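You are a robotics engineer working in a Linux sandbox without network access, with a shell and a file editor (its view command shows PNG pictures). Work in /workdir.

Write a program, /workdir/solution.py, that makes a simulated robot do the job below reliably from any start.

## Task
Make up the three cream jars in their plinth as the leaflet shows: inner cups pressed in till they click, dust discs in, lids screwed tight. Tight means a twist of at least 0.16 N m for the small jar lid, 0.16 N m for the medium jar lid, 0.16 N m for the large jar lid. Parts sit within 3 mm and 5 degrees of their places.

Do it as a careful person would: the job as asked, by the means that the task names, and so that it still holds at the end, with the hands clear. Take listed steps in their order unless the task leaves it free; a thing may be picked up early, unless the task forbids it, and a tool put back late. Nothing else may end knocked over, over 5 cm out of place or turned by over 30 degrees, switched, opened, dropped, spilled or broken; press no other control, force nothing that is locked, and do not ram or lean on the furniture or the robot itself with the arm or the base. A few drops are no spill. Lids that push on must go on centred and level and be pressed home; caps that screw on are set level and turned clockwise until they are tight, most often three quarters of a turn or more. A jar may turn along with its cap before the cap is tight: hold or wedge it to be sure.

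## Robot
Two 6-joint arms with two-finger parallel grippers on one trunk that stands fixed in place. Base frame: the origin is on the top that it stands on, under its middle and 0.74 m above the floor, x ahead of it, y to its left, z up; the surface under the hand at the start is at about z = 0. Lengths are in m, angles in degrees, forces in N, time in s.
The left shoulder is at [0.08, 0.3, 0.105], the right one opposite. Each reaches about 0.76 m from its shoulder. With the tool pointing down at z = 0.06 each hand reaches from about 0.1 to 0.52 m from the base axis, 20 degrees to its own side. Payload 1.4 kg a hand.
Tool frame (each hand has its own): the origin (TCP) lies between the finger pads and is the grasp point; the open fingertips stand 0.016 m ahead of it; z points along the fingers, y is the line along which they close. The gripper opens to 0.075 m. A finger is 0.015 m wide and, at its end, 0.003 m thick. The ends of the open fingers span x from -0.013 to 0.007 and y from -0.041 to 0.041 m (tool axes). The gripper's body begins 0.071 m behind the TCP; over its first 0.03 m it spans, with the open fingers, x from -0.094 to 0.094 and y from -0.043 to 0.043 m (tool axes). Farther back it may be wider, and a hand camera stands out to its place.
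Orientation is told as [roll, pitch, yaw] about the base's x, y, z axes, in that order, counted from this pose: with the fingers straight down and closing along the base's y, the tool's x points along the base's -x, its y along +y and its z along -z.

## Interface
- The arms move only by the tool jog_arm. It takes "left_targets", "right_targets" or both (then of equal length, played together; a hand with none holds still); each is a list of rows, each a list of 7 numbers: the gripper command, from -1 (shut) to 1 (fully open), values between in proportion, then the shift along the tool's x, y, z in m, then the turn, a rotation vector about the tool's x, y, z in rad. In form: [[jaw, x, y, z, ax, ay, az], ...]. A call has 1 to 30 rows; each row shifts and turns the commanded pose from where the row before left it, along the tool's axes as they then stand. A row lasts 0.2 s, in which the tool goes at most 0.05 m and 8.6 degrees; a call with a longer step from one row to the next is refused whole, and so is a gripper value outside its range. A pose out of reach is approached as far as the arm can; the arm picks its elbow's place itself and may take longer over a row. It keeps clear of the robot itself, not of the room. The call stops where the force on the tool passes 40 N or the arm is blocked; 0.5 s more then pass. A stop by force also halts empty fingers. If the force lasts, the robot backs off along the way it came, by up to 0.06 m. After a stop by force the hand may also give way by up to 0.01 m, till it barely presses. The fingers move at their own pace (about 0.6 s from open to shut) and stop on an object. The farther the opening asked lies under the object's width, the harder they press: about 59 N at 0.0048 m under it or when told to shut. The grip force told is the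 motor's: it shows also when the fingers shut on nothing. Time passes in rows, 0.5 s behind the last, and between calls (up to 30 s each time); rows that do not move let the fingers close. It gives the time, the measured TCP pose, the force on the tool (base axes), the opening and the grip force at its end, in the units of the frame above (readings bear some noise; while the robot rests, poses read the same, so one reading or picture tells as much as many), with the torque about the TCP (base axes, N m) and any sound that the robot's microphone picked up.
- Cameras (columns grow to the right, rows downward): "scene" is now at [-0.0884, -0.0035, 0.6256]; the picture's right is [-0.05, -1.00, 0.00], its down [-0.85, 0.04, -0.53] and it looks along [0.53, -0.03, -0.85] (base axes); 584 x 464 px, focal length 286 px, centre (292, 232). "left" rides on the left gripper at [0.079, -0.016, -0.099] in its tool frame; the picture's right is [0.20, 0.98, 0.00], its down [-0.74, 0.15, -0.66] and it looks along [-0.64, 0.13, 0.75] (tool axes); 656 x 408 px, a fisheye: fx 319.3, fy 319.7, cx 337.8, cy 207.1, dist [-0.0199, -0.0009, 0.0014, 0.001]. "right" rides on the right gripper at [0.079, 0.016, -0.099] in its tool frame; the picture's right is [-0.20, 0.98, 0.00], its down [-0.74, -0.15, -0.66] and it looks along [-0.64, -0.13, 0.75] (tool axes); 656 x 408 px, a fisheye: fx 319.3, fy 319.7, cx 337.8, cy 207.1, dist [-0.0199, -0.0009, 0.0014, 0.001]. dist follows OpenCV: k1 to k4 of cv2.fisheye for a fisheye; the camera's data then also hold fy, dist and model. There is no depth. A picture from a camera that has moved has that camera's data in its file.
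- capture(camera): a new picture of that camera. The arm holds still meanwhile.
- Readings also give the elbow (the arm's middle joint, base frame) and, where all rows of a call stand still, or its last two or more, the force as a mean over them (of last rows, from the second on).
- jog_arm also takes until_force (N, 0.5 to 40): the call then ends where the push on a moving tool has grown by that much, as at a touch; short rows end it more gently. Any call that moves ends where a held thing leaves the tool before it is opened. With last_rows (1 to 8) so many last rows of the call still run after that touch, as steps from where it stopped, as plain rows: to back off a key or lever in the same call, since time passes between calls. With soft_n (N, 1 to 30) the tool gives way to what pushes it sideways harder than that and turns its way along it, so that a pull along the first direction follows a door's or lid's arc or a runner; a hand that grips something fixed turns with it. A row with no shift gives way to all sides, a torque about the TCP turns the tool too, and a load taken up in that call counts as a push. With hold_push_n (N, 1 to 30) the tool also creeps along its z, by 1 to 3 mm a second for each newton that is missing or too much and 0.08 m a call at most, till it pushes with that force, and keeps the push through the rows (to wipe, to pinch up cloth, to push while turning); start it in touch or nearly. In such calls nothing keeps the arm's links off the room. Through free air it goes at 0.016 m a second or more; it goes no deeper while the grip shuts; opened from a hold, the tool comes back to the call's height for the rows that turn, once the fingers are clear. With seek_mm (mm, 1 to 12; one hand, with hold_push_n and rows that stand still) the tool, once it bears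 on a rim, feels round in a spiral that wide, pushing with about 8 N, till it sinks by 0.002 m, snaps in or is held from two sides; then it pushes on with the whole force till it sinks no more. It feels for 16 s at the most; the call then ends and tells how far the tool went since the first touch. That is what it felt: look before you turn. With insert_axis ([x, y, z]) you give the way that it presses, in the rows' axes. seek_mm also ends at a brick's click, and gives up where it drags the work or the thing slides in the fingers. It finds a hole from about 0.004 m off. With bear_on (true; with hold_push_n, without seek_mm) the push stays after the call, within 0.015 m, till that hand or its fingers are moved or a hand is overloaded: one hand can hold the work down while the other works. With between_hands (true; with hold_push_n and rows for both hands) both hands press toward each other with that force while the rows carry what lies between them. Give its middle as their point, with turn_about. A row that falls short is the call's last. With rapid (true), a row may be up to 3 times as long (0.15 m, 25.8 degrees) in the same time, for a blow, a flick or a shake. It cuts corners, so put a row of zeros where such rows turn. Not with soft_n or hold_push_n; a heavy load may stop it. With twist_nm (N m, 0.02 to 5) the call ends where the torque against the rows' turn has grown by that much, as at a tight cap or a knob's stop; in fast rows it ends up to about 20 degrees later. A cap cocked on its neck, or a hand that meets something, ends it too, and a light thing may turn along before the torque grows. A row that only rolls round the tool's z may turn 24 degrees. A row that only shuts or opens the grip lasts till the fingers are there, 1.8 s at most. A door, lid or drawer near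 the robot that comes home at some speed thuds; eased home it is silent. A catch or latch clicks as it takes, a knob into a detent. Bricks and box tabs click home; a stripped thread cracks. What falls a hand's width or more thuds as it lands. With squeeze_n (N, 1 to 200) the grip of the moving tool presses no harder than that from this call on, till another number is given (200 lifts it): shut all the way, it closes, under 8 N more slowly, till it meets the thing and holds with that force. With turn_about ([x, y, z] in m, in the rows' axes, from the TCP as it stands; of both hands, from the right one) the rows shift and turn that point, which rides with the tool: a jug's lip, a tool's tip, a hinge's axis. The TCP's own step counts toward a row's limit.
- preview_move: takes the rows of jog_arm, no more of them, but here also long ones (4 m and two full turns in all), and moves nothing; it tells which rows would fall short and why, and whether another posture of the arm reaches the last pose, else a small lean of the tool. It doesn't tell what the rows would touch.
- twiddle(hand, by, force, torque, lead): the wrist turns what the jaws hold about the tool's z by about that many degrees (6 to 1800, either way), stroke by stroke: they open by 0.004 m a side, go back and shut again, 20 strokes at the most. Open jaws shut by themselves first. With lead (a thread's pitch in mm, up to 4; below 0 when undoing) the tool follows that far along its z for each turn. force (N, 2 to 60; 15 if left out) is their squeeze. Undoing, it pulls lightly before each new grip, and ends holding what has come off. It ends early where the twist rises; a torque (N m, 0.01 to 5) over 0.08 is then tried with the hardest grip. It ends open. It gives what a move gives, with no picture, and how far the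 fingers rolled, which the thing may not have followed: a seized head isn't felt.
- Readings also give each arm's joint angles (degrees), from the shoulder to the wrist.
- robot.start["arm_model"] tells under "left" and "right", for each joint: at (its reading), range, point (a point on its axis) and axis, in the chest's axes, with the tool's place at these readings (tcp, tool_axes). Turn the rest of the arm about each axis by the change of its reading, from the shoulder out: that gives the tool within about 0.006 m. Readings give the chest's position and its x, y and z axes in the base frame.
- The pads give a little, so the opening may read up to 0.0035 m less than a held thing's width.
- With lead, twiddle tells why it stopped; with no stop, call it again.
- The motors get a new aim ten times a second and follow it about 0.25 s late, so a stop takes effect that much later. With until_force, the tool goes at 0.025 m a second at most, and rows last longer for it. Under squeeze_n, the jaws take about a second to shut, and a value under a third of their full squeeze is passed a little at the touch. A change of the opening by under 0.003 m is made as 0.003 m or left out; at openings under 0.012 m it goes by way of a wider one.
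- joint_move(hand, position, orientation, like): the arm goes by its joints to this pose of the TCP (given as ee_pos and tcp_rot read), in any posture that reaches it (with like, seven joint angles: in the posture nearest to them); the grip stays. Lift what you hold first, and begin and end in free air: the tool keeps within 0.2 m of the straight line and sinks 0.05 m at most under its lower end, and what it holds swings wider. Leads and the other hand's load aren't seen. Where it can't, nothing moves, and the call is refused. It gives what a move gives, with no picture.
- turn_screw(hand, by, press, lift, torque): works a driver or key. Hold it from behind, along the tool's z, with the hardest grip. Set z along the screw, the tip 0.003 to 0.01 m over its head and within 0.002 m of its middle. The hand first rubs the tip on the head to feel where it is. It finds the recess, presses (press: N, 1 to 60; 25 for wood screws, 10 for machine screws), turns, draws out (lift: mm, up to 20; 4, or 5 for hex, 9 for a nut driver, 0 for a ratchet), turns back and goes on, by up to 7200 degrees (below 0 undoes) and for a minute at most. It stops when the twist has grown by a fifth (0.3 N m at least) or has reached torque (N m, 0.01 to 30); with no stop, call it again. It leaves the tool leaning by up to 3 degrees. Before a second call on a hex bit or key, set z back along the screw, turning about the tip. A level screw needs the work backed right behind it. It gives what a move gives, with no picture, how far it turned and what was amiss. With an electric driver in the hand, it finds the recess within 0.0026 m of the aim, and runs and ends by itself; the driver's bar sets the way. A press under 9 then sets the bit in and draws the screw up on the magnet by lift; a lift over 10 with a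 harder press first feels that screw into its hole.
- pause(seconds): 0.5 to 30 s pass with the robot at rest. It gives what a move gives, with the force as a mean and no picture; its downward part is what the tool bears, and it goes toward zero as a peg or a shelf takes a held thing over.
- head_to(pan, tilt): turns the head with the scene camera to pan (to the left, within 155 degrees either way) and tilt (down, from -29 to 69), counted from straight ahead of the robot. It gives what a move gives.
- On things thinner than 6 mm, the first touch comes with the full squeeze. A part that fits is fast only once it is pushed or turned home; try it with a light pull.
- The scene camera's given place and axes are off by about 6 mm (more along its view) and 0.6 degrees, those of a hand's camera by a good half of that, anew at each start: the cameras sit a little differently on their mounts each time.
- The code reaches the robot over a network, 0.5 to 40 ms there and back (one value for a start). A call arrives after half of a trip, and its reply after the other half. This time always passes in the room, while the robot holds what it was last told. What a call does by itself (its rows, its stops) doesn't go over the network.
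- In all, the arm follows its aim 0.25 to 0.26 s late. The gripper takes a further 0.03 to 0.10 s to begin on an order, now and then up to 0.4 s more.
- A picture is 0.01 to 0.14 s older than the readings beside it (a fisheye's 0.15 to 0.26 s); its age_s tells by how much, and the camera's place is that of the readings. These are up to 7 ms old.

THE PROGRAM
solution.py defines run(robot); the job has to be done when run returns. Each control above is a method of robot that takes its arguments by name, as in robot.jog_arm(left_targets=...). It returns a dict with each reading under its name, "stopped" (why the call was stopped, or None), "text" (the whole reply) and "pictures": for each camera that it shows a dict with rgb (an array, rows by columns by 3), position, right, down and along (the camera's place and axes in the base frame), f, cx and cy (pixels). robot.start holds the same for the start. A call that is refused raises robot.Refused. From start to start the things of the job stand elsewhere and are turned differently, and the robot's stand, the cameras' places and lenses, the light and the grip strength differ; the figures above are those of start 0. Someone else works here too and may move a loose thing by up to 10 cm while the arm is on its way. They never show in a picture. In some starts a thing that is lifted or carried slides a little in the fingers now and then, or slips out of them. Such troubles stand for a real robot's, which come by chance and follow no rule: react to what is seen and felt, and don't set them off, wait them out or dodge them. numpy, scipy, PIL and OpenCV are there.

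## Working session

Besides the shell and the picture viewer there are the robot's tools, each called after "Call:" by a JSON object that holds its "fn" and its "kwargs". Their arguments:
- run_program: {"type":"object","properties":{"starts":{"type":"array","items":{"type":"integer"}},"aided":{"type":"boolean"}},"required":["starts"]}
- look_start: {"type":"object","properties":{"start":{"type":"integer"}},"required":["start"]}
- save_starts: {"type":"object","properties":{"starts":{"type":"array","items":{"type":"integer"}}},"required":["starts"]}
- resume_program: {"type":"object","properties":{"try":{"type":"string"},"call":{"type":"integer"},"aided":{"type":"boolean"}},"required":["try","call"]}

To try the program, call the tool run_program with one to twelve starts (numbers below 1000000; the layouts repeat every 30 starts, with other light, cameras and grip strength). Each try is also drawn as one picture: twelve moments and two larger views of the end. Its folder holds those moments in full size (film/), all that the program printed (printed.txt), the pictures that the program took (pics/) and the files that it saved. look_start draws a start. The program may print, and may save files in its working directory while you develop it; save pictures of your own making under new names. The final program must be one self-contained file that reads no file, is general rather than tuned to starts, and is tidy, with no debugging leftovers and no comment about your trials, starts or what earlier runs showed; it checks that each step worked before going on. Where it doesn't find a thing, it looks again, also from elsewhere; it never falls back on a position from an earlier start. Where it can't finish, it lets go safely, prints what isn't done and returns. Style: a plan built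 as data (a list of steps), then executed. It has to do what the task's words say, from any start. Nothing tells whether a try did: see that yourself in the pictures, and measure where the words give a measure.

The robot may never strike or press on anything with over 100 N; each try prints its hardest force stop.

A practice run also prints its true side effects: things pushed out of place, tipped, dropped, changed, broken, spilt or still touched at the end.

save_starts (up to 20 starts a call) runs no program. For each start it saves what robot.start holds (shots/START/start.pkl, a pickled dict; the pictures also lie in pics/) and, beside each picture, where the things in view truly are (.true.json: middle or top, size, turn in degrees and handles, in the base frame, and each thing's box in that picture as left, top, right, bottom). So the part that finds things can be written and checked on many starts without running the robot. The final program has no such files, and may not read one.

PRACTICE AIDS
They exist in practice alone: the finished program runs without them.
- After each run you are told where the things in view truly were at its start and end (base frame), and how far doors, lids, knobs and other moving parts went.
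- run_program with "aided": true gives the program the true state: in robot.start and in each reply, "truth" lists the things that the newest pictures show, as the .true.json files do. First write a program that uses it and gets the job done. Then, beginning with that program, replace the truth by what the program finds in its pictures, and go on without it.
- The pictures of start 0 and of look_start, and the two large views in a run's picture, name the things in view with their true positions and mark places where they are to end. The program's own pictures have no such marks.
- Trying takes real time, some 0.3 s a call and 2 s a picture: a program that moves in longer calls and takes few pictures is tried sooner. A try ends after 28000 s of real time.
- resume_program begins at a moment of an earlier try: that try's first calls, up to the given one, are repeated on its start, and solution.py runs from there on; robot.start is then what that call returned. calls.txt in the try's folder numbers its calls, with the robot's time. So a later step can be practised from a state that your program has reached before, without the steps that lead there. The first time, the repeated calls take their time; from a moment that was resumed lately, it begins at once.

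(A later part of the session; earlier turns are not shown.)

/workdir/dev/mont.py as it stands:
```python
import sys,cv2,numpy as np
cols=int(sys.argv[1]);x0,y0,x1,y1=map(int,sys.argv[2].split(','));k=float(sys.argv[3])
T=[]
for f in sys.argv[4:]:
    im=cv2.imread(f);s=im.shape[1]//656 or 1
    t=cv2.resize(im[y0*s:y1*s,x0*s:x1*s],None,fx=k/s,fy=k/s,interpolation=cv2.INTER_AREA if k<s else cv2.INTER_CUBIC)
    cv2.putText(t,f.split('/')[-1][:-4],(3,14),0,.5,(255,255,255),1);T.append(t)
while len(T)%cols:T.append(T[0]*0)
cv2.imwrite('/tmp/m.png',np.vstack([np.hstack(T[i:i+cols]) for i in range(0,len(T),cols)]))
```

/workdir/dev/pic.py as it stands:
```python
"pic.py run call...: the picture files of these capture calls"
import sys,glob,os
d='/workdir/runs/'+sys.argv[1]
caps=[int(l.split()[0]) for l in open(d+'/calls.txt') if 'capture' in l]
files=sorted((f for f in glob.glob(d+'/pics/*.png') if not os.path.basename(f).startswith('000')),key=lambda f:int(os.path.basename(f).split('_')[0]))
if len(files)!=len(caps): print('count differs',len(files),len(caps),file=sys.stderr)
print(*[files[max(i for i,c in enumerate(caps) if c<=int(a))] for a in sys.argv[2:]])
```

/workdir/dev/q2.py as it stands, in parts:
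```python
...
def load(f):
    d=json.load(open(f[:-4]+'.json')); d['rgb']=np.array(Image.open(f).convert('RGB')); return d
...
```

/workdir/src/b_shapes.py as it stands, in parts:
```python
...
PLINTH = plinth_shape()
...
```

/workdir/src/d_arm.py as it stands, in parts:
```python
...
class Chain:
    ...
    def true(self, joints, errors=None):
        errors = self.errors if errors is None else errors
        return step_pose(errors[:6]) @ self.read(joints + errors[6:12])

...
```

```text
truly, at the end (base frame, m): small outer jar middle [0.298, 0.029, 0.041], turned 90.0 degrees; small dust disc middle [0.298, 0.028, 0.064], turned 169.0 degrees; medium outer jar middle [0.298, -0.047, 0.044], turned -91.0 degrees; medium dust disc middle [0.281, -0.243, 0.016], turned 0.0 degrees; large outer jar middle [0.298, -0.131, 0.045], turned 89.0 degrees; large dust disc middle [0.297, -0.131, 0.072], turned -145.0 degrees; small inner cup middle [0.298, 0.029, 0.045], turned -51.0 degrees; small jar lid middle [0.298, 0.029, 0.064], turned 176.0 degrees; medium inner cup middle [0.115, -0.076, 0.019], turned 107.0 degrees; medium jar lid middle [0.362, -0.349, 0.021], turned -46.0 degrees; large inner cup middle [0.298, -0.131, 0.049], turned 35.0 degrees; large jar lid middle [0.298, -0.131, 0.072], turned -119.0 degrees; teal t-shirt middle [0.397, 0.468, 0.044], its own corners (two of the hem, then the upper outer ends) [[0.303, 0.459, 0.004], [0.407, 0.487, 0.002], [0.316, 0.339, 0.012], [0.328, 0.527, 0.001]], the middle of its top edge [0.507, 0.435, 0.004], 12% lying open; jar plinth middle [0.293, -0.055, 0.02], turned -90.0 degrees
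put in the large outer jar: it does not come down on the bench
put in the medium outer jar: it slipped out of the fingers
put in the small outer jar: it slipped out of the fingers
put in the medium inner cup: it slipped out of the fingers
put in the medium inner cup: it found no way there; nothing moved
put in the medium inner cup: it found no way there; nothing moved
put in the medium inner cup: it found no way there; nothing moved
put in the medium inner cup: it found no way there; nothing moved
put in the medium inner cup: the arm does not get there
put in the medium inner cup: the arm does not get there
put in the medium inner cup: it found no way there; nothing moved
put in the medium inner cup: it found no way there; nothing moved
put in the medium inner cup: it found no way there; nothing moved
put in the small dust disc: it slipped out of the fingers
put in the medium inner cup: it found no way there; nothing moved
put in the medium inner cup: it found no way there; nothing moved
put in the medium inner cup: the arm does not get there
put in the medium inner cup: the arm does not get there
put in the medium inner cup: it found no way there; nothing moved
Not done: put in the medium inner cup; press the medium inner cup home; put in the medium dust disc; put on the medium jar lid; screw the medium jar lid tight
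calls 1028 time 1428 real 1460

start 2: the program ran to its end; ended at 1230 s after 981 calls; force stops 0; side effects: none; picture: runs/028_start2/film.png
truly, at the start (base frame, m): small outer jar middle [0.253, 0.264, 0.027], turned -1.0 degrees; small dust disc middle [0.143, -0.015, 0.008], turned 36.0 degrees; medium outer jar middle [0.453, 0.136, 0.03], turned -178.0 degrees; medium dust disc middle [0.449, -0.109, 0.016], turned 62.0 degrees; large outer jar middle [0.372, 0.316, 0.031], turned -61.0 degrees; large dust disc middle [0.361, -0.209, 0.016], turned -79.0 degrees; small inner cup middle [0.265, 0.12, 0.025], turned 69.0 degrees; small jar lid middle [0.196, -0.239, 0.018], turned 101.0 degrees; medium inner cup middle [0.251, -0.067, 0.028], turned 113.0 degrees; medium jar lid middle [0.521, -0.367, 0.013], turned -100.0 degrees; large inner cup middle [0.231, -0.139, 0.029], turned 103.0 degrees; large jar lid middle [0.387, -0.419, 0.013], turned 90.0 degrees; teal t-shirt middle [0.447, 0.518, 0.044], its own corners (two of the hem, then the upper outer ends) [[0.353, 0.509, 0.004], [0.457, 0.537, 0.002], [0.366, 0.389, 0.012], [0.378, 0.577, 0.001]], the middle of its top edge [0.557, 0.485, 0.004], 12% lying open; jar plinth middle [0.343, -0.005, 0.02], turned -90.0 degrees; kit board middle [0.345, -0.005, 0.004], turned -90.0 degrees; cream jar leaflet middle [0.603, -0.034, 0.133], turned -89.0 degrees
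truly, at the end (base frame, m): small outer jar middle [0.348, 0.079, 0.041], turned -1.0 degrees; medium outer jar middle [0.348, 0.003, 0.044], turned 179.0 degrees; medium dust disc middle [0.348, 0.003, 0.069], turned 98.0 degrees; large outer jar middle [0.348, -0.082, 0.045], turned -90.0 degrees; large dust disc middle [0.347, -0.082, 0.072], turned -143.0 degrees; small jar lid middle [0.348, 0.079, 0.064], turned 57.0 degrees; medium inner cup middle [0.348, 0.003, 0.047], turned -157.0 degrees; medium jar lid middle [0.348, 0.003, 0.069], turned -67.0 degrees; large inner cup middle [0.348, -0.082, 0.049], turned 92.0 degrees; large jar lid middle [0.348, -0.082, 0.072], turned 73.0 degrees; teal t-shirt middle [0.447, 0.518, 0.044], its own corners (two of the hem, then the upper outer ends) [[0.353, 0.509, 0.004], [0.457, 0.537, 0.002], [0.366, 0.389, 0.012], [0.378, 0.577, 0.001]], the middle of its top edge [0.557, 0.485, 0.004], 12% lying open
put in the medium outer jar: it slipped out of the fingers
put in the medium dust disc: it slipped out of the fingers
put in the medium dust disc: it slipped out of the fingers
put on the medium jar lid: it slipped out of the fingers
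All three jars are made up.
calls 981 time 1230 real 1427

start 28: the program ran to its end; ended at 1767 s after 1390 calls; force stops 0; side effects: none; picture: runs/028_start28/film.png
truly, at the start (base frame, m): small outer jar middle [0.183, 0.25, 0.023], turned 129.0 degrees; small dust disc middle [0.255, -0.078, 0.016], turned -34.0 degrees; medium outer jar middle [0.408, 0.246, 0.03], turned 79.0 degrees; medium dust disc middle [0.465, -0.099, 0.016], turned -178.0 degrees; large outer jar middle [0.303, 0.294, 0.031], turned 165.0 degrees; large dust disc middle [0.461, -0.001, 0.016], turned 31.0 degrees; small inner cup middle [0.243, 0.151, 0.025], turned -59.0 degrees; small jar lid middle [0.261, -0.3, 0.018], turned -107.0 degrees; medium inner cup middle [0.147, -0.101, 0.02], turned 60.0 degrees; medium jar lid middle [0.526, -0.233, 0.013], turned -162.0 degrees; large inner cup middle [0.119, 0.036, 0.021], turned 75.0 degrees; large jar lid middle [0.4, -0.356, 0.013], turned -140.0 degrees; jar plinth middle [0.343, 0.045, 0.02], turned -90.0 degrees; kit board middle [0.345, 0.045, 0.004], turned -90.0 degrees; cream jar leaflet middle [0.615, 0.11, 0.133], turned -90.0 degrees; teal t-shirt middle [0.447, 0.568, 0.044], its own corners (two of the hem, then the upper outer ends) [[0.353, 0.559, 0.004], [0.457, 0.587, 0.002], [0.366, 0.439, 0.012], [0.378, 0.627, 0.001]], the middle of its top edge [0.557, 0.535, 0.004], 12% lying open
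truly, at the end (base frame, m): small outer jar middle [0.348, 0.129, 0.041], turned 89.0 degrees; medium outer jar middle [0.348, 0.053, 0.044], turned 180.0 degrees; large outer jar middle [0.347, -0.031, 0.045], turned 179.0 degrees; large dust disc middle [0.347, -0.031, 0.072], turned 44.0 degrees; small jar lid middle [0.348, 0.129, 0.064], turned -125.0 degrees; medium jar lid middle [0.348, 0.053, 0.069], turned -157.0 degrees; large inner cup middle [0.347, -0.031, 0.049], turned -25.0 degrees; large jar lid middle [0.347, -0.031, 0.072], turned -93.0 degrees; teal t-shirt middle [0.447, 0.568, 0.044], its own corners (two of the hem, then the upper outer ends) [[0.353, 0.559, 0.004], [0.457, 0.587, 0.002], [0.366, 0.439, 0.012], [0.378, 0.627, 0.001]], the middle of its top edge [0.557, 0.535, 0.004], 12% lying open
put in the medium outer jar: it slipped out of the fingers
put in the small outer jar: the fingers met something on the way down
press the large inner cup home: it has not clicked home
put in the medium inner cup: it slipped out of the fingers
put in the medium inner cup: it is never where it was seen
put in the large dust disc: it slipped out of the fingers
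put on the medium jar lid: the fingers met something on the way down
put on the large jar lid: it slipped out of the fingers
All three jars are made up.
calls 1390 time 1767 real 1876
```

```bash
cd /workdir; cat dev/lg.sh; sed -n '1,2p;28,75p' runs/028_start5/log.txt | grep -v "plinth s" | cut -c1-330
```

```text
#!/bin/bash
# lg.sh run from to [width]: a log between two call numbers, without the plinth lines
awk -v a=$2 -v b=$3 '$1>=a && $1<=b' /workdir/runs/$1/log.txt | grep -v "   plinth" | cut -c1-${4:-170}
0 0 STEP find the plinth
0 0 DROPS {('cup', 1), ('disc', 1), ('jar', 1), ('lid', 2)}
53 87 DONE calibrate the right arm real 105
53 87 STEP put in the large outer jar
53 87   choose large outer jar [336.9 313.2  30.9] t2 ['right', 'left'] ('left', 'pitch 0', 0.075)
58 100   survey ['ljar'] none []
58 100   choose large outer jar [333.8 313.8  31.3] t0 ['right', 'left'] ('left', 'pitch 0', 0.075)
62 104   poise True large outer jar [334.2 313.9  31.4] t0 s0.77/101  TRUE [334. 314.  31.] t0 y139.0 [0.008, 0.054]
70 113   shut l p[334.1 313.2  44.7] ff25.0 q6 37 room 31 F[-0.49, -0.57, 1.44] M-0.01 w57.8
74 116   grip True s0.83/101 [-1.5  0.3 36.8] [-0.1 -0.1] w57.8
79 123   grip True s0.74/89 [-1.6  0.3 36.8] [ 0.1 -0. ] w57.8
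85 128   unsettled [ 0.3  1.2 -1.4] 0.4
87 129   grip True s0.76/89 [-1.4  0.2 36.6] [-0.  0.] w57.8
87 129   lined [ 0.5 -0.9 18.6] tilt 0.3 l p[344.3 -32.6  78. ] ff25.2 q6 41 room 3 F[-0.65, 0.4, -1.74] M-0.02 w57.8
96 135   lower False jar [0. 0. 0.] [ 1.1 -0.7  9.1] l p[344.7 -32.5  68.5] ff25.2 q6 41 room 6 F[0.7, 0.5, -1.0] M-0.03 w57.8
100 138   grip True s0.73/87 [-1.5  0.4 36.6] [ 0.1 -0.1] w57.8
108 143   grip True s0.77/90 [-1.3  0.2 36.6] [-0.1  0.1] w57.8
108 143   lined [-0.4 -0.2 15.1] tilt 0.3 l p[343.5 -32.   74.5] ff25.6 q6 41 room 4 F[1.87, -1.61, -1.25] M-0.02 w57.8
115 149   lower False jar [0. 0. 0.] [ 0.1 -0.4 14. ] l p[344.  -32.4  73.4] ff25.8 q6 41 room 3 F[-4.0, 4.4, -3.4] M-0.02 w57.8
117 150    ! jog_arm  ['left  (row 1: joint 4 at its end (1 is at the shoulder); short by 0.007 m and 0.0 degrees)'] {}
120 152   grip True s0.77/91 [-1.4  0.2 36.6] [-0.   0.1] w57.8
126 156   grip True s0.73/88 [-1.4  0.1 36.7] [-0.   0.3] w57.8
126 156   lined [ 0.6 -0.9 17. ] tilt 0.4 l p[344.2 -32.6  76.5] ff25.6 q6 41 room 4 F[-1.95, 1.81, -1.68] M0.02 w57.8
132 161   lower True jar [ 0.   1.4 -0. ] [ 0.5  0.6 -1.3] l p[344.  -31.   58.1] ff25.6 q6 41 room 9 F[3.46, -4.08, 1.44] M-0.02 w57.8
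136 165   released l p[342.3 -29.9 100.8] ff0.1 q6 41 room 3 F[5.5, -5.8, 2.2] M-0.02 w69.8
139 167   seated jar [-1.1  0.6] h-0.7 t0.5 s0.75/85  TRUE [347. -30.  45.] t0 y90.0 [0.022, 0.068]
139 167 DONE put in the large outer jar real 201
139 167 STEP put in the medium outer jar
139 167   choose medium outer jar [432.8 -22.1  31.1] t8 ['left'] ('right', 'pitch 16', 0.068)
144 181   survey ['mdisc', 'ldisc', 'mjar', 'llid'] none []
144 181   choose medium outer jar [435.9 -23.1  29.1] t1 ['left'] ('right', 'pitch 8', 0.068)
149 190   poise True medium outer jar [435.5 -23.1  29.5] t0 s0.64/88  TRUE [438. -21.  30.] t0 y0.0 [0.008, 0.051]
157 197   unsettled [-0.7  1.4  1. ] 0.2
158 200   shut r p[434.2 -24.2  41.8] ff23.8 q6 -34 room 17 F[0.96, 0.64, 1.09] M0.01 w49.9
161 202   grip True s0.73/89 [ 3.  -0.2 33.4] [-7.8  0. ] w49.9
166 210    ! jog_arm  ['heard: thud'] {}
166 210 DROPPED medium outer jar [ 84.3 -46.5 130.8]
167 211   lose TROUBLE it slipped out of the fingers
167 211   travel TROUBLE it slipped out of the fingers
167 211   set_down TROUBLE it slipped out of the fingers
169 216  overview small outer jar [228.2 223.6  27.4] t2; medium outer jar [174.8 -64.1  27.2] t12; small inner cup [220.9 127.4  25.1] t2; medium inner cup [ 183.8 -131.5   24.2] t2; large inner cup [252.5 -57.8  29.2] t1; small dust disc [143.4   4.7   8.6] t3; small jar lid [ 208.1 -279.4   19.2] t19; medium jar lid [ 454.2 -
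169 216   choose medium outer jar [174.8 -64.1  27.2] t12 ['left'] ('left', 'pitch 0', 0.068)
```

```bash
cd /workdir && bash dev/lg.sh 028_start5 169 480 190 | grep -v "unsettled\|  jar s\|lined\|released"
```

```text
169 216  overview small outer jar [228.2 223.6  27.4] t2; medium outer jar [174.8 -64.1  27.2] t12; small inner cup [220.9 127.4  25.1] t2; medium inner cup [ 183.8 -131.5   24.2] t2; large 
169 216   choose medium outer jar [174.8 -64.1  27.2] t12 ['left'] ('left', 'pitch 0', 0.068)
173 229   survey ['mcup', 'lcup'] none ['mjar']
176 239  overview small outer jar [228.3 223.6  27.3] t3; medium outer jar None; small inner cup [220.9 127.4  25.1] t2; small dust disc [143.1   4.7   8.9] t5; small jar lid [ 208.2 -279.7 
179 247   survey [] none ['mjar']
184 260   survey ['mdisc', 'ldisc'] none ['mjar']
188 272   survey [] none ['mjar']
191 276   survey [] none ['mjar']
194 281   survey [] none ['mjar']
197 286   survey ['mcup', 'lcup'] none ['mjar']
201 299   survey ['lcup', 'sdisc'] none ['mjar']
206 312   survey ['scup', 'sjar'] none ['mjar']
209 317   survey ['sjar', 'scup'] none ['mjar']
212 321   survey ['sjar', 'scup'] none ['mjar']
215 325   survey [] none ['mjar']
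219 330   survey [] none ['mjar']
222 334   survey ['ldisc', 'mlid'] none ['mjar']
225 339   survey ['ldisc', 'llid'] none ['mjar']
228 344   survey ['scup', 'lcup', 'mdisc', 'mjar'] none []
228 344   choose medium outer jar [323.6 -36.1  73. ] t1 ['left'] ('right', 'pitch 0', 0.068)
231 349   survey ['mjar', 'mdisc'] none []
231 349   choose medium outer jar [329.  -29.4  74.4] t2 ['left'] ('left', 'pitch 0', 0.068)
231 349   choose medium outer jar [329.  -29.4  74.4] t2 ['left'] ('left', 'pitch 0', 0.068)
235 363   survey ['mjar', 'mdisc'] none []
235 363   choose medium outer jar [328.6 -29.5  73.2] t2 ['left'] ('left', 'pitch 0', 0.068)
240 366   poise True medium outer jar [328.6 -32.3  71.6] t2 s0.59/83  TRUE [171. -69.  27.] t105 y-57.0 [-0.002, 0.057]
250 378   shut l p[328.3 -32.9  86. ] ff0.0 q6 44 room 6 F[-0.78, 0.79, 0.03] M0.03 w0.0
254 382   take TROUBLE the fingers did not shut on it
256 388   choose medium outer jar [328.6 -32.3  71.6] t2 ['left'] ('left', 'pitch 8', 0.068)
261 399   survey ['mjar', 'lcup', 'sdisc'] none []
261 399   choose medium outer jar [338.7 -20.5  68.5] t5 ['left'] ('left', 'pitch 0', 0.068)
266 402   poise True medium outer jar [340.9 -15.   71. ] t3 s0.54/77  TRUE [171. -69.  27.] t105 y-57.0 [-0.002, 0.057]
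278 414   shut l p[343.7 -15.8  83.3] ff21.9 q6 -43 room 8 F[-1.14, 1.94, 0.12] M-0.01 w45.9
282 416   grip True s0.44/55 [-0.  -1.3 40.8] [-0.8 -0.8] w45.9
286 424   grip True s0.52/68 [-1.2 -0.7 40.6] [ 0.8 -1.5] w45.9
294 429   grip True s0.50/64 [-3.  -0.5 39. ] [ 3.2 -1.9] w45.9
300 434    ! jog_arm stopped in row 1 (left hand): the force on the tool passed its limit at 54  [] {}
302 435   grip True s0.52/65 [-8.7  0.4 34.6] [ 8.5 -3.5] w46.3
310 441   grip True s0.52/65 [-11.4   0.6  33. ] [12.2 -3.8] w46.1
310 441   line_up TROUBLE it has slid askew in the fingers
317 450   grip True s0.59/63 [-11.3   0.9  34. ] [11.2 -4.7] w45.9
317 450   survey [] none []
320 453    ! jog_arm stopped in row 3 (left hand): the force on the tool changed by as much as w [] {'until_force': 8}
321 454    ! jog_arm stopped in row 2 (left hand): the force on the tool changed by as much as w [] {'until_force': 8}
322 456    ! jog_arm stopped in row 3 (left hand): the force on the tool changed by as much as w [] {'until_force': 8}
323 457    ! jog_arm stopped in row 3 (left hand): the force on the tool changed by as much as w [] {'until_force': 8}
324 458    ! jog_arm stopped in row 3 (left hand): the force on the tool changed by as much as w [] {'until_force': 8}
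324 458   set_down TROUBLE it does not come down on the bench
325 460   lose TROUBLE it slipped out of the fingers
335 469   survey ['sjar', 'scup'] none ['mjar']
337 473  overview medium outer jar [170.7 -73.7  29.8] t93; small jar lid [ 208.7 -280.8   17.4] t18
337 473   choose medium outer jar [170.7 -73.7  29.8] t93 ['left'] ('left', 'pitch 52', 0.068)
342 483   survey ['mcup', 'lcup', 'mjar'] none []
342 483   choose medium outer jar [170.4 -74.5  24.7] t92 ['left'] ('left', 'pitch 52', 0.068)
347 488   poise True medium outer jar [169.3 -75.4  25.7] t90 s0.74/97  TRUE [173. -75.  25.] t90 y-150.0 [0.0, 0.05]
351 495   shut l p[165.1 -68.5  33.4] ff25.0 q6 10 room 13 F[-0.44, 0.73, 0.32] M0.03 w49.9
355 498   grip True s0.52/72 [-17.7   0.6  25.4] [44.1 -0.1] w49.9
356 501    ! jog_arm stopped in row 4 (left hand): the held thing left the tool; the commanded p [] {}
357 502   lose TROUBLE it slipped out of the fingers
357 502   travel TROUBLE it slipped out of the fingers
357 502   set_down TROUBLE it slipped out of the fingers
363 515   survey ['mcup'] none ['mjar']
365 520  overview medium outer jar [166.7 -51.3  25.6] t93; small jar lid [ 208.5 -280.6   17.6] t17
365 520   choose medium outer jar [166.7 -51.3  25.6] t93 ['left'] ('left', 'pitch 52', 0.068)
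370 531   survey ['mcup', 'lcup', 'mjar'] none []
370 531   choose medium outer jar [164.  -52.2  24.9] t92 ['left'] ('left', 'pitch 52', 0.068)
375 536   poise True medium outer jar [165.2 -54.5  26.3] t90 s0.78/103  TRUE [167. -52.  25.] t90 y-145.0 [0.0, 0.05]
384 545   shut l p[161.8 -47.7  34. ] ff24.6 q6 5 room 18 F[-0.12, 0.94, -0.2] M-0.01 w49.9
388 548   grip True s0.51/71 [-17.    0.6  25.1] [43.5  0. ] w49.9
394 560   grip True s0.52/74 [-16.4   0.5  24.9] [43.  -0.1] w49.9
394 560   survey ['sjar'] none []
397 564    ! jog_arm stopped in row 3 (left hand): the force on the tool changed by as much as w [] {'until_force': 8}
398 566    ! jog_arm stopped in row 3 (left hand): the force on the tool changed by as much as w [] {'until_force': 8}
399 567    ! jog_arm stopped in row 3 (left hand): the force on the tool changed by as much as w [] {'until_force': 8}
400 568    ! jog_arm stopped in row 3 (left hand): the force on the tool changed by as much as w [] {'until_force': 8}
401 570    ! jog_arm stopped in row 3 (left hand): the force on the tool changed by as much as w [] {'until_force': 8}
401 570   set_down TROUBLE it does not come down on the bench
404 572   grip True s0.56/65 [-16.6   0.4  23.5] [43.9 -0.2] w49.9
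404 572   survey ['sjar'] none []
407 577    ! jog_arm stopped in row 3 (left hand): the force on the tool changed by as much as w [] {'until_force': 8}
408 578    ! jog_arm stopped in row 4 (left hand): the force on the tool changed by as much as w [] {'until_force': 8}
409 580    ! jog_arm stopped in row 3 (left hand): the force on the tool changed by as much as w [] {'until_force': 8}
410 582    ! jog_arm stopped in row 3 (left hand): the force on the tool changed by as much as w [] {'until_force': 8}
411 583    ! jog_arm stopped in row 3 (left hand): the force on the tool changed by as much as w [] {'until_force': 8}
411 583   set_down TROUBLE it does not come down on the bench
418 600   grip True s0.54/72 [-11.4   0.   18.7] [42.6  0.5] w49.9
418 600   survey ['sjar', 'scup', 'sdisc'] none []
428 609   set down l p[ 92.9 106.2  76. ] ff0.0 q6 -79 room 14 F[1.1, -0.1, -2.1] M-0.03 w65.9
430 611 FAILED put in the medium outer jar real 651
430 611 STEP put in the small outer jar
430 611   choose small outer jar [228.2 225.   27.5] t0 ['left'] ('left', 'pitch 0', 0.06)
435 620   survey ['sjar', 'scup'] none []
435 620   choose small outer jar [226.3 223.3  27.7] t1 ['left'] ('left', 'pitch 0', 0.06)
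440 624   poise True small outer jar [226.1 223.2  27.9] t1 s0.69/87  TRUE [227. 223.  27.] t0 y21.0 [0.008, 0.046]
448 633   shut l p[225.6 223.1  38.5] ff24.4 q6 -39 room 16 F[-0.19, -0.14, 0.9] M-0.04 w41.8
449 635    ! jog_arm stopped in row 3 (left hand): the held thing left the tool; the commanded p [] {}
450 636   lose TROUBLE it slipped out of the fingers
450 636   take TROUBLE it slipped out of the fingers
457 643   survey ['mjar', 'scup', 'sjar'] none []
457 643   choose small outer jar [224.8 220.5  27.7] t1 ['left'] ('left', 'pitch 0', 0.06)
460 647   survey ['sjar', 'scup'] none []
460 647   choose small outer jar [225.1 220.6  27.1] t0 ['left'] ('left', 'pitch 0', 0.06)
465 651   poise True small outer jar [224.9 220.7  27.3] t0 s0.75/100  TRUE [225. 220.  27.] t0 y19.0 [0.008, 0.046]
470 658   shut l p[224.1 220.9  38.4] ff24.3 q6 34 room 22 F[-0.04, 0.06, -0.12] M0.02 w41.8
473 660   grip True s0.70/86 [-0.6  0.6 30.5] [-0.2 -0. ] w41.8
478 665   grip True s0.71/94 [-1.1  0.6 30.7] [ 0.2 -0.1] w41.8
```

```bash
cd /workdir && F='unsettled\|  jar s\|lined\|released\|push \|eased'; for s in 3 7; do echo "=== $s"; n=$(grep "DROPPED.*cup" runs/028_start$s/log.txt | cut -d' ' -f1); bash dev/lg.sh 028_start$s $n $((n+75)) 200 | grep -v "$F"; done
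```

```text
=== 3
399 482 DROPPED medium inner cup [356.6 -85.5 153.8]
400 483   lose TROUBLE it slipped out of the fingers
400 483   travel TROUBLE it slipped out of the fingers
400 483   line_up TROUBLE it slipped out of the fingers
404 486   seated cup [-3.6  0.6] h4.2 t2.8 s0.47/51  TRUE [ 260. -134.   28.] t180 y179.0 [0.008, 0.048]
404 486 DONE put in the medium inner cup real 510
404 486 STEP press the medium inner cup home
431 515   seated cup [-4.3 -1.9] h4.6 t2.1 s0.42/46  TRUE [ 260. -134.   28.] t180 y179.0 [0.008, 0.048]
457 545   seated cup [-1.1  0.5] h0.8 t1.6 s0.51/51  TRUE [ 260. -134.   28.] t180 y179.0 [0.008, 0.048]
=== 7
396 476 DROPPED small inner cup [345.9 122.1 145.1]
397 477   lose TROUBLE it slipped out of the fingers
397 477   travel TROUBLE it slipped out of the fingers
397 477   line_up TROUBLE it slipped out of the fingers
401 480   seated cup [-1.5  0.2] h0.7 t4.1 s0.42/45  TRUE [276. 124.  25.] t180 y-113.0 [0.008, 0.043]
401 480 DONE put in the small inner cup real 553
401 480 STEP press the small inner cup home
427 508   seated cup [-3.3 -1. ] h3.1 t2.9 s0.52/53  TRUE [276. 124.  25.] t180 y-113.0 [0.008, 0.043]
459 544   seated cup [-2.  -0.1] h2.3 t3.1 s0.47/48  TRUE [276. 124.  25.] t180 y-113.0 [0.008, 0.043]
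```

```bash
cd /workdir && F='unsettled\|  jar s\|lined\|released\|push \|eased\|survey \[.*none \[.*disc'; for s in 3 6 22; do echo "=== $s"; n=$(grep "DROPPED.*disc" runs/028_start$s/log.txt | cut -d' ' -f1); bash dev/lg.sh 028_start$s $n $((n+45)) 150 | grep -v "$F"; done; grep -n "disc" runs/028_start3/log.txt | grep "seated\|DONE" | cut -c1-160
```

```text
=== 3
787 968 DROPPED large dust disc [ 403.7 -207.   135.6]
788 968   lose TROUBLE it slipped out of the fingers
788 968   travel TROUBLE it slipped out of the fingers
788 968   line_up TROUBLE it slipped out of the fingers
792 972   survey ['mdisc', 'ldisc'] none []
792 972   choose large dust disc [ 345.6 -166.2   73.6] t1 ['right'] ('right', 'pitch 0', 0.066)
797 983  overview small dust disc [ 154.6 -309.8    8.3] t2; large dust disc [ 450.4 -211.7   18.1] t167; small jar lid [ 257.7 -411.8   21.8] t174
797 983   choose large dust disc [ 450.4 -211.7   18.1] t167 ['right'] ('right', 'pitch 155', 0.06)
802 998  overview small dust disc [ 154.7 -309.9    8.1] t1; large dust disc [ 391.5 -229.9   25.8] t40; small jar lid [ 257.6 -412.1   22. ] t174
802 998   choose large dust disc [ 391.5 -229.9   25.8] t40 ['right'] ('right', 'pitch 0', 0.0145)
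807 1010  overview small dust disc [ 154.7 -309.8    8.2] t2; large dust disc [ 450.4 -212.7   17.8] t169; small jar lid [ 257.8 -412.1   22.1] t173
807 1010   choose large dust disc [ 450.4 -212.7   17.8] t169 ['right'] ('right', 'pitch 154', 0.066)
=== 6
706 832    ! jog_arm  ['left  (row 3: joint 4 at its end (1 is at the shoulder); short by 0.009 m and 0.0 degrees)', 'heard: thud'] {}
706 832 DROPPED small dust disc [ 145.9 -133.7  139. ]
707 833   lose TROUBLE it slipped out of the fingers
707 833   travel TROUBLE it slipped out of the fingers
707 833   line_up TROUBLE it slipped out of the fingers
714 852  overview small dust disc [498.2 -68.4  15.8] t13
714 852   choose small dust disc [498.2 -68.4  15.8] t13 ['left', 'right'] ('right', 'pitch 16', 0.0145)
721 872  overview small dust disc None
=== 22
678 810    ! jog_arm  ['heard: thud'] {}
678 810 DROPPED small dust disc [210.8  38.5 140. ]
679 811   lose TROUBLE it slipped out of the fingers
679 811   travel TROUBLE it slipped out of the fingers
679 811   set_down TROUBLE it slipped out of the fingers
685 824  overview small dust disc [182.8  29.3  12.7] t41; medium jar lid [ 500.6 -336.7   17.9] t15
685 824   choose small dust disc [182.8  29.3  12.7] t41 ['left', 'right'] ('left', 'pitch 0', 0.020499999999999997)
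690 838  overview small dust disc None; medium jar lid [ 500.2 -336.5   18.1] t16
499:1044 1464   seated disc [-0.8 -1.2] h1.4 t2.1 s0.81/83  TRUE [348. -20.  64.] t0 y38.0 [0.056, 0.072]
500:1044 1464 DONE put in the small dust disc real 1607
732:1503 2222   seated disc [-0.4  0.3] h-0.6 t1.3 s0.76/24  TRUE [ 348. -179.   72.] t0 y-160.0 [0.064, 0.08]
733:1503 2222 DONE put in the large dust disc real 2428
```

```bash
cd /workdir && F='unsettled\|  jar s\|lined\|released\|push \|eased\|survey \[.*none \[.*disc'; for s in 0 7 10 12 19; do echo "=== $s"; n=$(grep "DROPPED.*lid" runs/028_start$s/log.txt | cut -d' ' -f1); bash dev/lg.sh 028_start$s $n $((n+42)) 150 | grep -v "$F" | grep "DROP\|poise\|grip\|lower"| head -6; done
```

```text
=== 0
1074 1417 DROPPED small jar lid [177.2 -28.6 133.4]
1091 1451   poise True small jar lid [119.6  75.6  14.3] t2 s0.60/55  TRUE [118.  80.  13.] t180 y155.0 [0.0, 0.025]
1101 1461   grip True s0.61/45 [-0.8 -0.5 28. ] [-0.6  1.9] w41.1
1106 1471   grip True s0.50/35 [-1.4 -1.  28.7] [1.3 4.1] w41.1
1109 1473   grip True s0.49/35 [ 1.4 -0.9 26.1] [-0.7  2.2] w41.1
1116 1478   grip True s0.49/35 [ 2.  -1.1 25.4] [-1.2  2.4] w41.1
=== 7
1015 1226 DROPPED large jar lid [ 380.1 -258.2  134.9]
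1027 1237   poise True large jar lid [ 373.  -201.5   22.6] t1 s0.65/58  TRUE [ 355. -203.   21.] t180 y6.0 [0.008, 0.033]
1034 1244   grip True s0.61/45 [-0.8  0.2 25. ] [-0.2 -1.3] w56.6
1040 1255   grip True s0.50/38 [-0.6 -0.1 25.3] [-0.3 -0.4] w56.6
1048 1260   grip True s0.49/37 [ 0.7  0.3 23.9] [-1.2  0.2] w56.6
=== 10
854 1103 DROPPED small jar lid [ 212.9 -259.7  138.4]
869 1124   poise True small jar lid [ 134.2 -237.2   18.1] t11 s0.55/50  TRUE [ 133. -241.   16.] t169 y-96.0 [0.0, 0.033]
879 1134   grip True s0.42/29 [-2.6  1.4 23.1] [11.7 -1.2] w41.3
884 1140   grip True s0.49/32 [-6.   0.4 21.1] [19.6 -0.2] w41.3
=== 12
1227 1548 DROPPED medium jar lid [ 480.2 -253.5  137.9]
1240 1561   poise True medium jar lid [ 472.  -263.1   23.6] t1 s0.60/54  TRUE [ 478. -247.   21.] t180 y159.0 [0.008, 0.033]
1254 1574   grip True s0.49/36 [-1.5  0.2 27.2] [-1. -1.] w48.8
1260 1582   grip True s0.57/39 [-1.3 -0.1 27. ] [-0.8 -0. ] w48.8
=== 19
1283 1704 DROPPED medium jar lid [ 333.1 -178.9  133. ]
1298 1721   poise False medium jar lid None s0.48/60  TRUE [ 227. -228.   13.] t180 y-119.0 [0.0, 0.025]
1311 1736   poise True medium jar lid [ 230.8 -215.8   16. ] t7 s0.59/51  TRUE [ 227. -228.   13.] t180 y-119.0 [0.0, 0.025]
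1321 1745   grip True s0.47/37 [ 0.5 -0.5 24.9] [-0.1 -2.3] w49.3
```

```bash
cd /workdir && python3 dev/mont.py 4 180,20,500,260 1.2 $(python3 dev/pic.py 028_start0 1091 1101) $(python3 dev/pic.py 028_start7 1027 1034) $(python3 dev/pic.py 028_start10 869) $(python3 dev/pic.py 028_start12 1240) $(python3 dev/pic.py 028_start19 1298) $(python3 dev/pic.py 028_start22 688) $(python3 dev/pic.py 028_start6 711) $(python3 dev/pic.py 028_start3 792 404) $(python3 dev/pic.py 028_start7 401)
```

```text
(no output)
```

View /tmp/m.png

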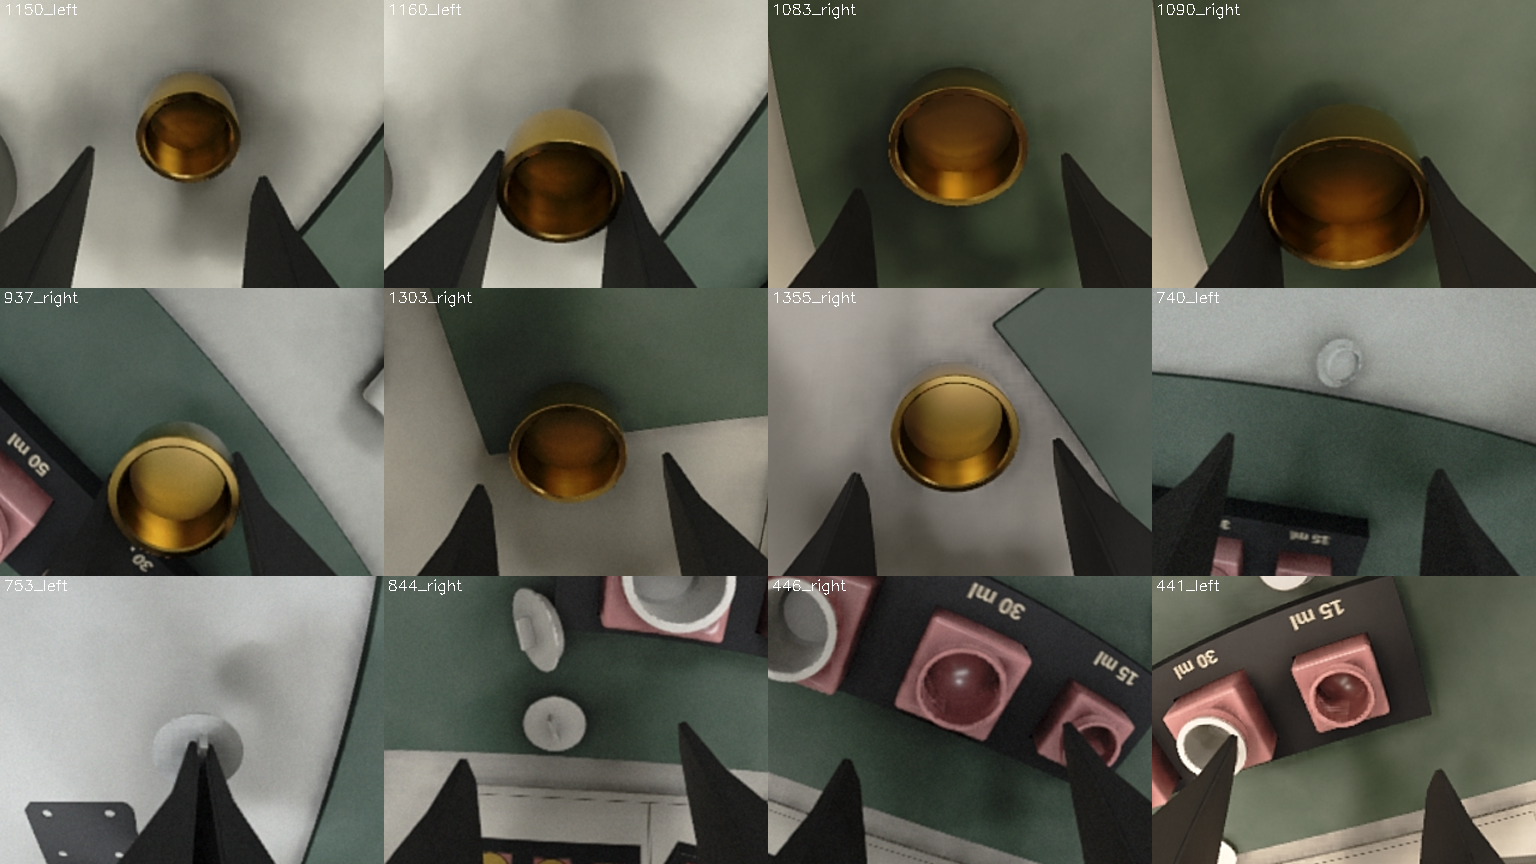

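```bash
cd /workdir && F='unsettled\|  jar s\|lined\|released\|push \|eased'; n=$(grep "STEP put in the large inner cup" runs/028_start10/log.txt | head -1| cut -d' ' -f1); bash dev/lg.sh 028_start10 $n $((n+50)) 230 | grep -v "$F" | head -32; echo; n=$(grep "STEP put in the small inner cup" runs/028_start19/log.txt | head -1| cut -d' ' -f1); bash dev/lg.sh 028_start19 $n $((n+60)) 170 | grep -v "$F"; grep "DROPPED" runs/028_start19/log.txt runs/028_start10/log.txt
```

```text
309 377   seated jar [-0.6  0.7] h1.5 t1.0 s0.76/91  TRUE [298.  79.  41.] t0 y89.0 [0.022, 0.06]
309 377 DONE put in the small outer jar real 422
309 377 STEP put in the large inner cup
309 377   choose large inner cup [ -12.4 -118.7   22.5] t8 ['right'] ('right', 'pitch 0', 0.066)
315 397   survey ['lcup'] none []
315 397   choose large inner cup [ -16.3 -115.    21.5] t1 ['right'] ('right', 'pitch 0', 0.066)
320 403   poise True large inner cup [ -16.6 -114.5   21.1] t1 s0.76/106  TRUE [ -17. -121.   21.] t0 y23.0 [0.0, 0.043]
323 408   shut r p[ -16.2 -114.3   47.1] ff8.6 q6 57 room 13 F[-0.32, -0.19, 0.91] M0.03 w46.1
327 411   grip True s0.73/92 [-0.9 -0.7 48.5] [-0.2  0.7] w46.1
329 413    ! jog_arm  ["right row 3 (row 3: the arm would meet the robot's body; short by 0.004 m and 2.0 degrees)"] {}
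331 414    ! jog_arm  ["right row 2 (row 2: the arm would meet the robot's body; short by 0.009 m and 6.0 degrees)"] {}
333 416    ! jog_arm  ["right: row 2 (row 2: the arm would meet the robot's body; short by 0.01 m and 6.0 degrees)"] {}
335 417    ! jog_arm  ["right: row 2 (row 2: the arm would meet the robot's body; short by 0.01 m and 6.0 degrees)"] {}
337 418    ! jog_arm  ["right row 2 (row 2: the arm would meet the robot's body; short by 0.007 m and 3.0 degrees)"] {}
339 419    ! jog_arm  ["right: row 2 (row 2: the arm would meet the robot's body; short by 0.01 m and 6.0 degrees)"] {}
341 420    ! jog_arm  ["right: row 2 (row 2: the arm would meet the robot's body; short by 0.01 m and 6.0 degrees)"] {}
343 422    ! jog_arm  ["right row 2 (row 2: the arm would meet the robot's body; short by 0.009 m and 6.0 degrees)"] {}
345 423    ! jog_arm  ["right row 2 (row 2: the arm would meet the robot's body; short by 0.011 m and 4.0 degrees)"] {}
347 424    ! jog_arm  ["right: row 2 (row 2: the arm would meet the robot's body; short by 0.01 m and 6.0 degrees)"] {}
349 425    ! jog_arm  ["right: row 2 (row 2: the arm would meet the robot's body; short by 0.01 m and 6.0 degrees)"] {}
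351 426    ! jog_arm  ["right: row 2 (row 2: the arm would meet the robot's body; short by 0.01 m and 6.0 degrees)"] {}
353 428    ! jog_arm  ["right row 3 (row 3: the arm would meet the robot's body; short by 0.011 m and 4.0 degrees)"] {}
355 429    ! jog_arm  ["right row 2 (row 2: the arm would meet the robot's body; short by 0.009 m and 6.0 degrees)"] {}
357 430    ! jog_arm  ["right row 2 (row 2: the arm would meet the robot's body; short by 0.009 m and 6.0 degrees)"] {}
359 431    ! jog_arm  ["right row 2 (row 2: the arm would meet the robot's body; short by 0.009 m and 6.0 degrees)"] {}

662 822   seated cup [-0.5 -0.5] h0.5 t0.8 s0.87/96  TRUE [347. 153.  47.] t0 y-70.0 [0.028, 0.067]
662 822 DONE press the medium inner cup home real 866
662 822 STEP put in the small inner cup
664 826  overview small inner cup [184.4 295.   15.9] t87
664 826   choose small inner cup [184.4 295.   15.9] t87 ['left'] ('left', 'pitch 58', 0.05)
667 832   survey ['scup'] none []
667 832   choose small inner cup [180.9 295.5  18.4] t97 ['left'] ('left', 'pitch 70', 0.05)
672 838   poise True small inner cup [181.6 295.3  20.1] t96 s0.62/42  TRUE [174. 286.  15.] t86 y79.0 [-0.009, 0.038]
678 846   shut l p[199.5 288.9  26.9] ff11.7 q6 -4 room 5 F[-0.09, 0.26, 0.25] M0.01 w26.4
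682 848   grip True s0.63/43 [27.7  0.5 23.5] [-51.9  -1. ] w26.4
687 856   grip True s0.57/32 [27.3  0.8 23.8] [-51.5  -0.7] w26.4
687 856   survey ['ldisc', 'slid'] none []
695 864   set down l p[213.1  37.8  66.7] ff0.0 q6 80 room 29 F[-0.7, 0.5, -2.0] M0.01 w48.4
695 864   choose small inner cup [182.7  15.6  16.4] t90 ['left'] ('left', 'pitch 58', 0.05)
699 868   survey ['sdisc', 'slid', 'scup'] none []
699 868   choose small inner cup [184.   16.8  15.3] t91 ['left'] ('left', 'pitch 90', 0.05)
704 874   poise True small inner cup [183.7  16.4  15. ] t87 s0.71/106  TRUE [174.   9.  15.] t86 y136.0 [-0.009, 0.038]
711 882   shut l p[172.8   7.2  25.2] ff11.9 q6 101 room 17 F[-0.38, 1.06, -0.25] M-0.03 w31.0
715 885   grip True s0.79/106 [-32.6  -0.8   9.7] [57.2  2. ] w31.0
720 892   grip True s0.67/90 [-33.4  -0.3  11.1] [57.2  1.5] w31.0
720 892   survey [] none []
runs/028_start19/log.txt:72 106 DROPPED large outer jar [364.1 172.1 137.3]
runs/028_start19/log.txt:413 508 DROPPED large inner cup [323.9  79.8 157.2]
runs/028_start19/log.txt:1118 1485 DROPPED small dust disc [337.3 100.7 135.1]
runs/028_start19/log.txt:1283 1704 DROPPED medium jar lid [ 333.1 -178.9  133. ]
runs/028_start10/log.txt:153 219 DROPPED medium outer jar [347.1  81.2 142.6]
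runs/028_start10/log.txt:854 1103 DROPPED small jar lid [ 212.9 -259.7  138.4]
```

```bash
cd /workdir && python3 - <<'EOF'
import json
for s in range(30):
    th={}
    for c in ('left','right','scene'): th.update({t['name']:t for t in json.load(open(f'shots/{s}/pics/000_{c}.true.json'))['things']})
    print(s,[(n,t['centre'],t['tilt']) for n,t in th.items() if ('jar' in n or 'cup' in n or 'disc' in n) and 'leaflet' not in n and (t['tilt']>28 or t['centre'][0]<0.085)])
EOF
F='unsettled\|  jar s\|lined\|released\|push \|eased'; bash dev/lg.sh 028_start19 720 800 170 | grep -v "$F" | head -40; sed -n 1,40p runs/028_start10/calls.txt | head -3; awk '$1>=327 && $1<=333' runs/028_start10/calls.txt | cut -c1-300
```

```text
0 []
1 []
2 []
3 []
4 []
5 []
6 []
7 []
8 [('small dust disc', [0.042, -0.095, 0.008], 0)]
9 [('medium inner cup', [0.072, -0.146, 0.02], 0)]
10 [('large inner cup', [-0.017, -0.121, 0.021], 0)]
11 []
12 []
13 [('medium inner cup', [0.06, -0.12, 0.02], 0)]
14 []
15 []
16 []
17 []
18 []
19 [('small inner cup', [0.166, 0.218, 0.014], 85)]
20 []
21 []
22 [('medium inner cup', [0.162, -0.029, 0.018], 86)]
23 [('small dust disc', [0.198, -0.216, 0.013], 35)]
24 [('small outer jar', [0.076, 0.098, 0.019], 0)]
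25 []
26 []
27 []
28 []
29 []
720 892   grip True s0.67/90 [-33.4  -0.3  11.1] [57.2  1.5] w31.0
720 892   survey [] none []
728 900   set down l p[169.5  25.   71.8] ff0.1 q6 27 room 25 F[0.3, 0.7, -0.6] M0.0 w47.8
728 900   choose small inner cup [183.5  15.6  16.4] t90 ['left'] ('left', 'pitch 52', 0.05)
732 903   survey ['sdisc', 'scup'] none []
732 903   choose small inner cup [176.4  19.2  17.8] t98 ['left'] ('left', 'pitch 90', 0.05)
737 909   survey [] none ['scup']
737 909   poise False small inner cup None s0.01/14  TRUE [170.  10.  15.] t86 y55.0 [-0.009, 0.038]
741 918  overview small inner cup [178.9  15.2  16.6] t90
741 918   choose small inner cup [178.9  15.2  16.6] t90 ['left'] ('left', 'pitch 52', 0.05)
745 927   survey [] none ['scup']
747 934  overview small inner cup [364.1 592.5  16.7] t90
747 934   choose small inner cup [364.1 592.5  16.7] t90 ['left'] ('left', 'pitch 52', 0.044)
751 941   survey [] none ['scup']
753 947  overview small inner cup [444.7  60.7  32.3] t115
753 947   choose small inner cup [444.7  60.7  32.3] t115 ['left'] ('right', 'pitch 142', 0.05)
757 955   survey ['mdisc'] none ['scup']
761 965   survey ['sdisc'] none ['scup']
764 970   survey ['sdisc', 'mdisc', 'ldisc', 'scup'] none []
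764 970   choose small inner cup [389.1  71.7  70.3] t179 ['left'] ('left', 'pitch 142', 0.05)
767 974   survey ['ldisc', 'slid'] none []
767 974   choose small inner cup [389.1  71.7  70.3] t179 ['left'] ('left', 'pitch 142', 0.05)
772 980   survey [] none ['scup']
772 980   poise False small inner cup None s0.02/10  TRUE [170.  10.  15.] t86 y55.0 [-0.009, 0.038]
776 985   survey ['sdisc'] none ['scup']
779 990   survey ['sdisc', 'mdisc', 'scup'] none []
779 990   choose small inner cup [388.3  72.1  69.9] t179 ['left'] ('right', 'pitch 142', 0.05)
784 1004   survey ['ldisc'] none []
784 1004   choose small inner cup [388.3  72.1  69.9] t179 ['left'] ('right', 'pitch 142', 0.05)
789 1008   survey ['ldisc'] none ['scup']
789 1008   poise False small inner cup None s0.14/24  TRUE [170.  10.  15.] t86 y55.0 [-0.009, 0.038]
791 1015  overview small inner cup None
793 1015  overview small inner cup [179.   15.1  16.6] t90
793 1015   choose small inner cup [179.   15.1  16.6] t90 ['left'] ('left', 'pitch 52', 0.05)
796 1024   survey ['sdisc'] none ['scup']
798 1030  overview small inner cup [360.7 592.4  17.1] t79
798 1030   choose small inner cup [360.7 592.4  17.1] t79 ['left'] None
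1 3.9 s jog_arm
2 7.5 s jog_arm
3 7.5 s capture
327 410.6 s capture
328 412.1 s jog_arm
329 413.2 s jog_arm
330 414.4 s jog_arm
331 415.6 s jog_arm
332 416.8 s jog_arm
333 418.0 s jog_arm
```

```bash
cd /workdir && python3 - <<'EOF'
import json
for s,n in ((19,'small inner cup'),(23,'small dust disc'),(22,'medium inner cup'),(19,'large jar lid')):
    th={}
    for c in ('left','right','scene'): th.update({t['name']:t for t in json.load(open(f'shots/{s}/pics/000_{c}.true.json'))['things']})
    print(th[n])
EOF
F='unsettled\|  jar s\|lined\|released\|push \|eased'; n=$(grep "DROPPED.*cup" runs/028_start24/log.txt | cut -d' ' -f1); bash dev/lg.sh 028_start24 $n $((n+60)) 250 | grep -v "$F" | head -24; grep -c "PLINTH MOVED" runs/028*/log.txt | grep -v ":0"; grep -h "POSTURE" runs/028*/log.txt | cut -c1-200 | head -8
```

```text
{'name': 'small inner cup', 'centre': [0.166, 0.218, 0.014], 'size': [0.032, 0.032, 0.034], 'yaw': -92.0, 'tilt': 85, 'foot_top_z': [-0.009, 0.038], 'box': [216, 298, 232, 316]}
{'name': 'small dust disc', 'centre': [0.198, -0.216, 0.013], 'size': [0.032, 0.032, 0.016], 'yaw': 119.0, 'tilt': 35, 'foot_top_z': [-0.007, 0.032], 'box': [352, 243, 362, 253]}
{'name': 'medium inner cup', 'centre': [0.162, -0.029, 0.018], 'size': [0.04, 0.04, 0.04], 'yaw': -95.0, 'tilt': 86, 'foot_top_z': [-0.011, 0.047], 'box': [273, 289, 289, 309]}
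{'name': 'large jar lid', 'centre': [0.456, -0.199, 0.019], 'size': [0.058, 0.058, 0.025], 'yaw': 77.0, 'tilt': 13, 'foot_top_z': [-0.001, 0.039], 'box': [382, 227, 405, 248]}
450 539    ! jog_arm  ['heard: thud'] {}
450 539 DROPPED medium inner cup [196.7 -31.8 151.7]
451 540   lose TROUBLE it slipped out of the fingers
451 540   travel TROUBLE it slipped out of the fingers
451 540   line_up TROUBLE it slipped out of the fingers
455 543   survey ['scup', 'mcup'] none []
455 543   choose medium inner cup [195.7 -14.4  30.7] t81 ['right'] ('left', 'pitch 40', 0.057999999999999996)
459 556   survey ['scup'] none []
459 556   choose medium inner cup [195.7 -14.4  30.7] t81 ['right'] ('left', 'pitch 52', 0.057999999999999996)
464 561   poise True medium inner cup [194.   -7.6  31. ] t80 s0.56/55  TRUE [205. -12.  27.] t86 y-157.0 [0.0, 0.053]
469 568   shut l p[186.8  12.6  40.2] ff9.1 q6 2 room 26 F[0.15, 0.21, 0.67] M0.01 w37.8
473 571   grip True s0.74/93 [-37.9   0.7  38.3] [50.2 -0.3] w37.8
478 579   grip True s0.67/82 [-38.8   1.   39.1] [50.4 -1. ] w37.8
478 579   survey ['sdisc'] none []
486 586   set down l p[153.8 -57.8  67.7] ff0.0 q6 -114 room 4 F[-1.3, 2.6, -1.2] M0.06 w55.8
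486 586   choose medium inner cup [102.4 -57.3  20.4] t90 ['right'] ('right', 'pitch 70', 0.057999999999999996)
493 603   survey ['sdisc', 'mcup'] none []
493 603   choose medium inner cup [106.8 -58.5  19.5] t89 ['right'] ('right', 'pitch 90', 0.052000000000000005)
499 611   poise True medium inner cup [106.5 -57.4  20.4] t91 s0.52/63  TRUE [116. -56.  18.] t86 y89.0 [-0.006, 0.043]
508 621   shut r p[ 91.2 -59.4  25.7] ff6.7 q6 -67 room 13 F[0.74, -1.72, 5.23] M0.02 w34.3
runs/028_start19/log.txt:2
544 697   POSTURE r p[ 81.3 -23.6 138.8] ff0.0 q6 41 room 9 F[0.4, 1.7, 1.0] M0.05 w74.9 [ 0.   0.7 -0.3  0.2  0.3  0. ]
546 698   POSTURE r p[ 81.3 -23.6 139.3] ff0.0 q6 41 room 9 F[0.1, 1.4, 0.5] M0.03 w74.9 [-0.1  0.5 -0.2  0.1  0.3  0.1]
630 820   POSTURE r p[ 81.2 -24.  139.5] ff0.1 q6 41 room 9 F[0.0, 0.4, 0.2] M-0.01 w74.9 [-0.1  0.7 -0.5  0.5  0.2 -0.1]
632 821   POSTURE r p[ 81.2 -24.1 139.5] ff0.0 q6 41 room 9 F[-0.5, 1.7, 0.5] M0.01 w74.9 [ 0.   0.7 -0.5  0.5  0.2  0. ]
634 823   POSTURE r p[ 81.2 -24.1 139.5] ff0.1 q6 41 room 9 F[0.3, 1.8, 0.4] M0.0 w74.9 [ 0.   0.7 -0.5  0.5  0.2  0. ]
636 825   POSTURE r p[ 81.2 -24.1 139.5] ff0.0 q6 41 room 9 F[0.0, 0.9, 1.3] M-0.02 w74.9 [ 0.   0.7 -0.5  0.5  0.2  0. ]
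638 826   POSTURE r p[ 81.2 -24.2 139.5] ff0.0 q6 41 room 9 F[0.8, 2.3, 0.0] M-0.02 w74.9 [ 0.   0.7 -0.4  0.5  0.2  0. ]
640 828   POSTURE r p[ 81.2 -24.2 139.5] ff0.2 q6 41 room 9 F[-0.1, 0.5, 0.2] M0.0 w74.9 [ 0.   0.7 -0.4  0.5  0.2  0. ]
```

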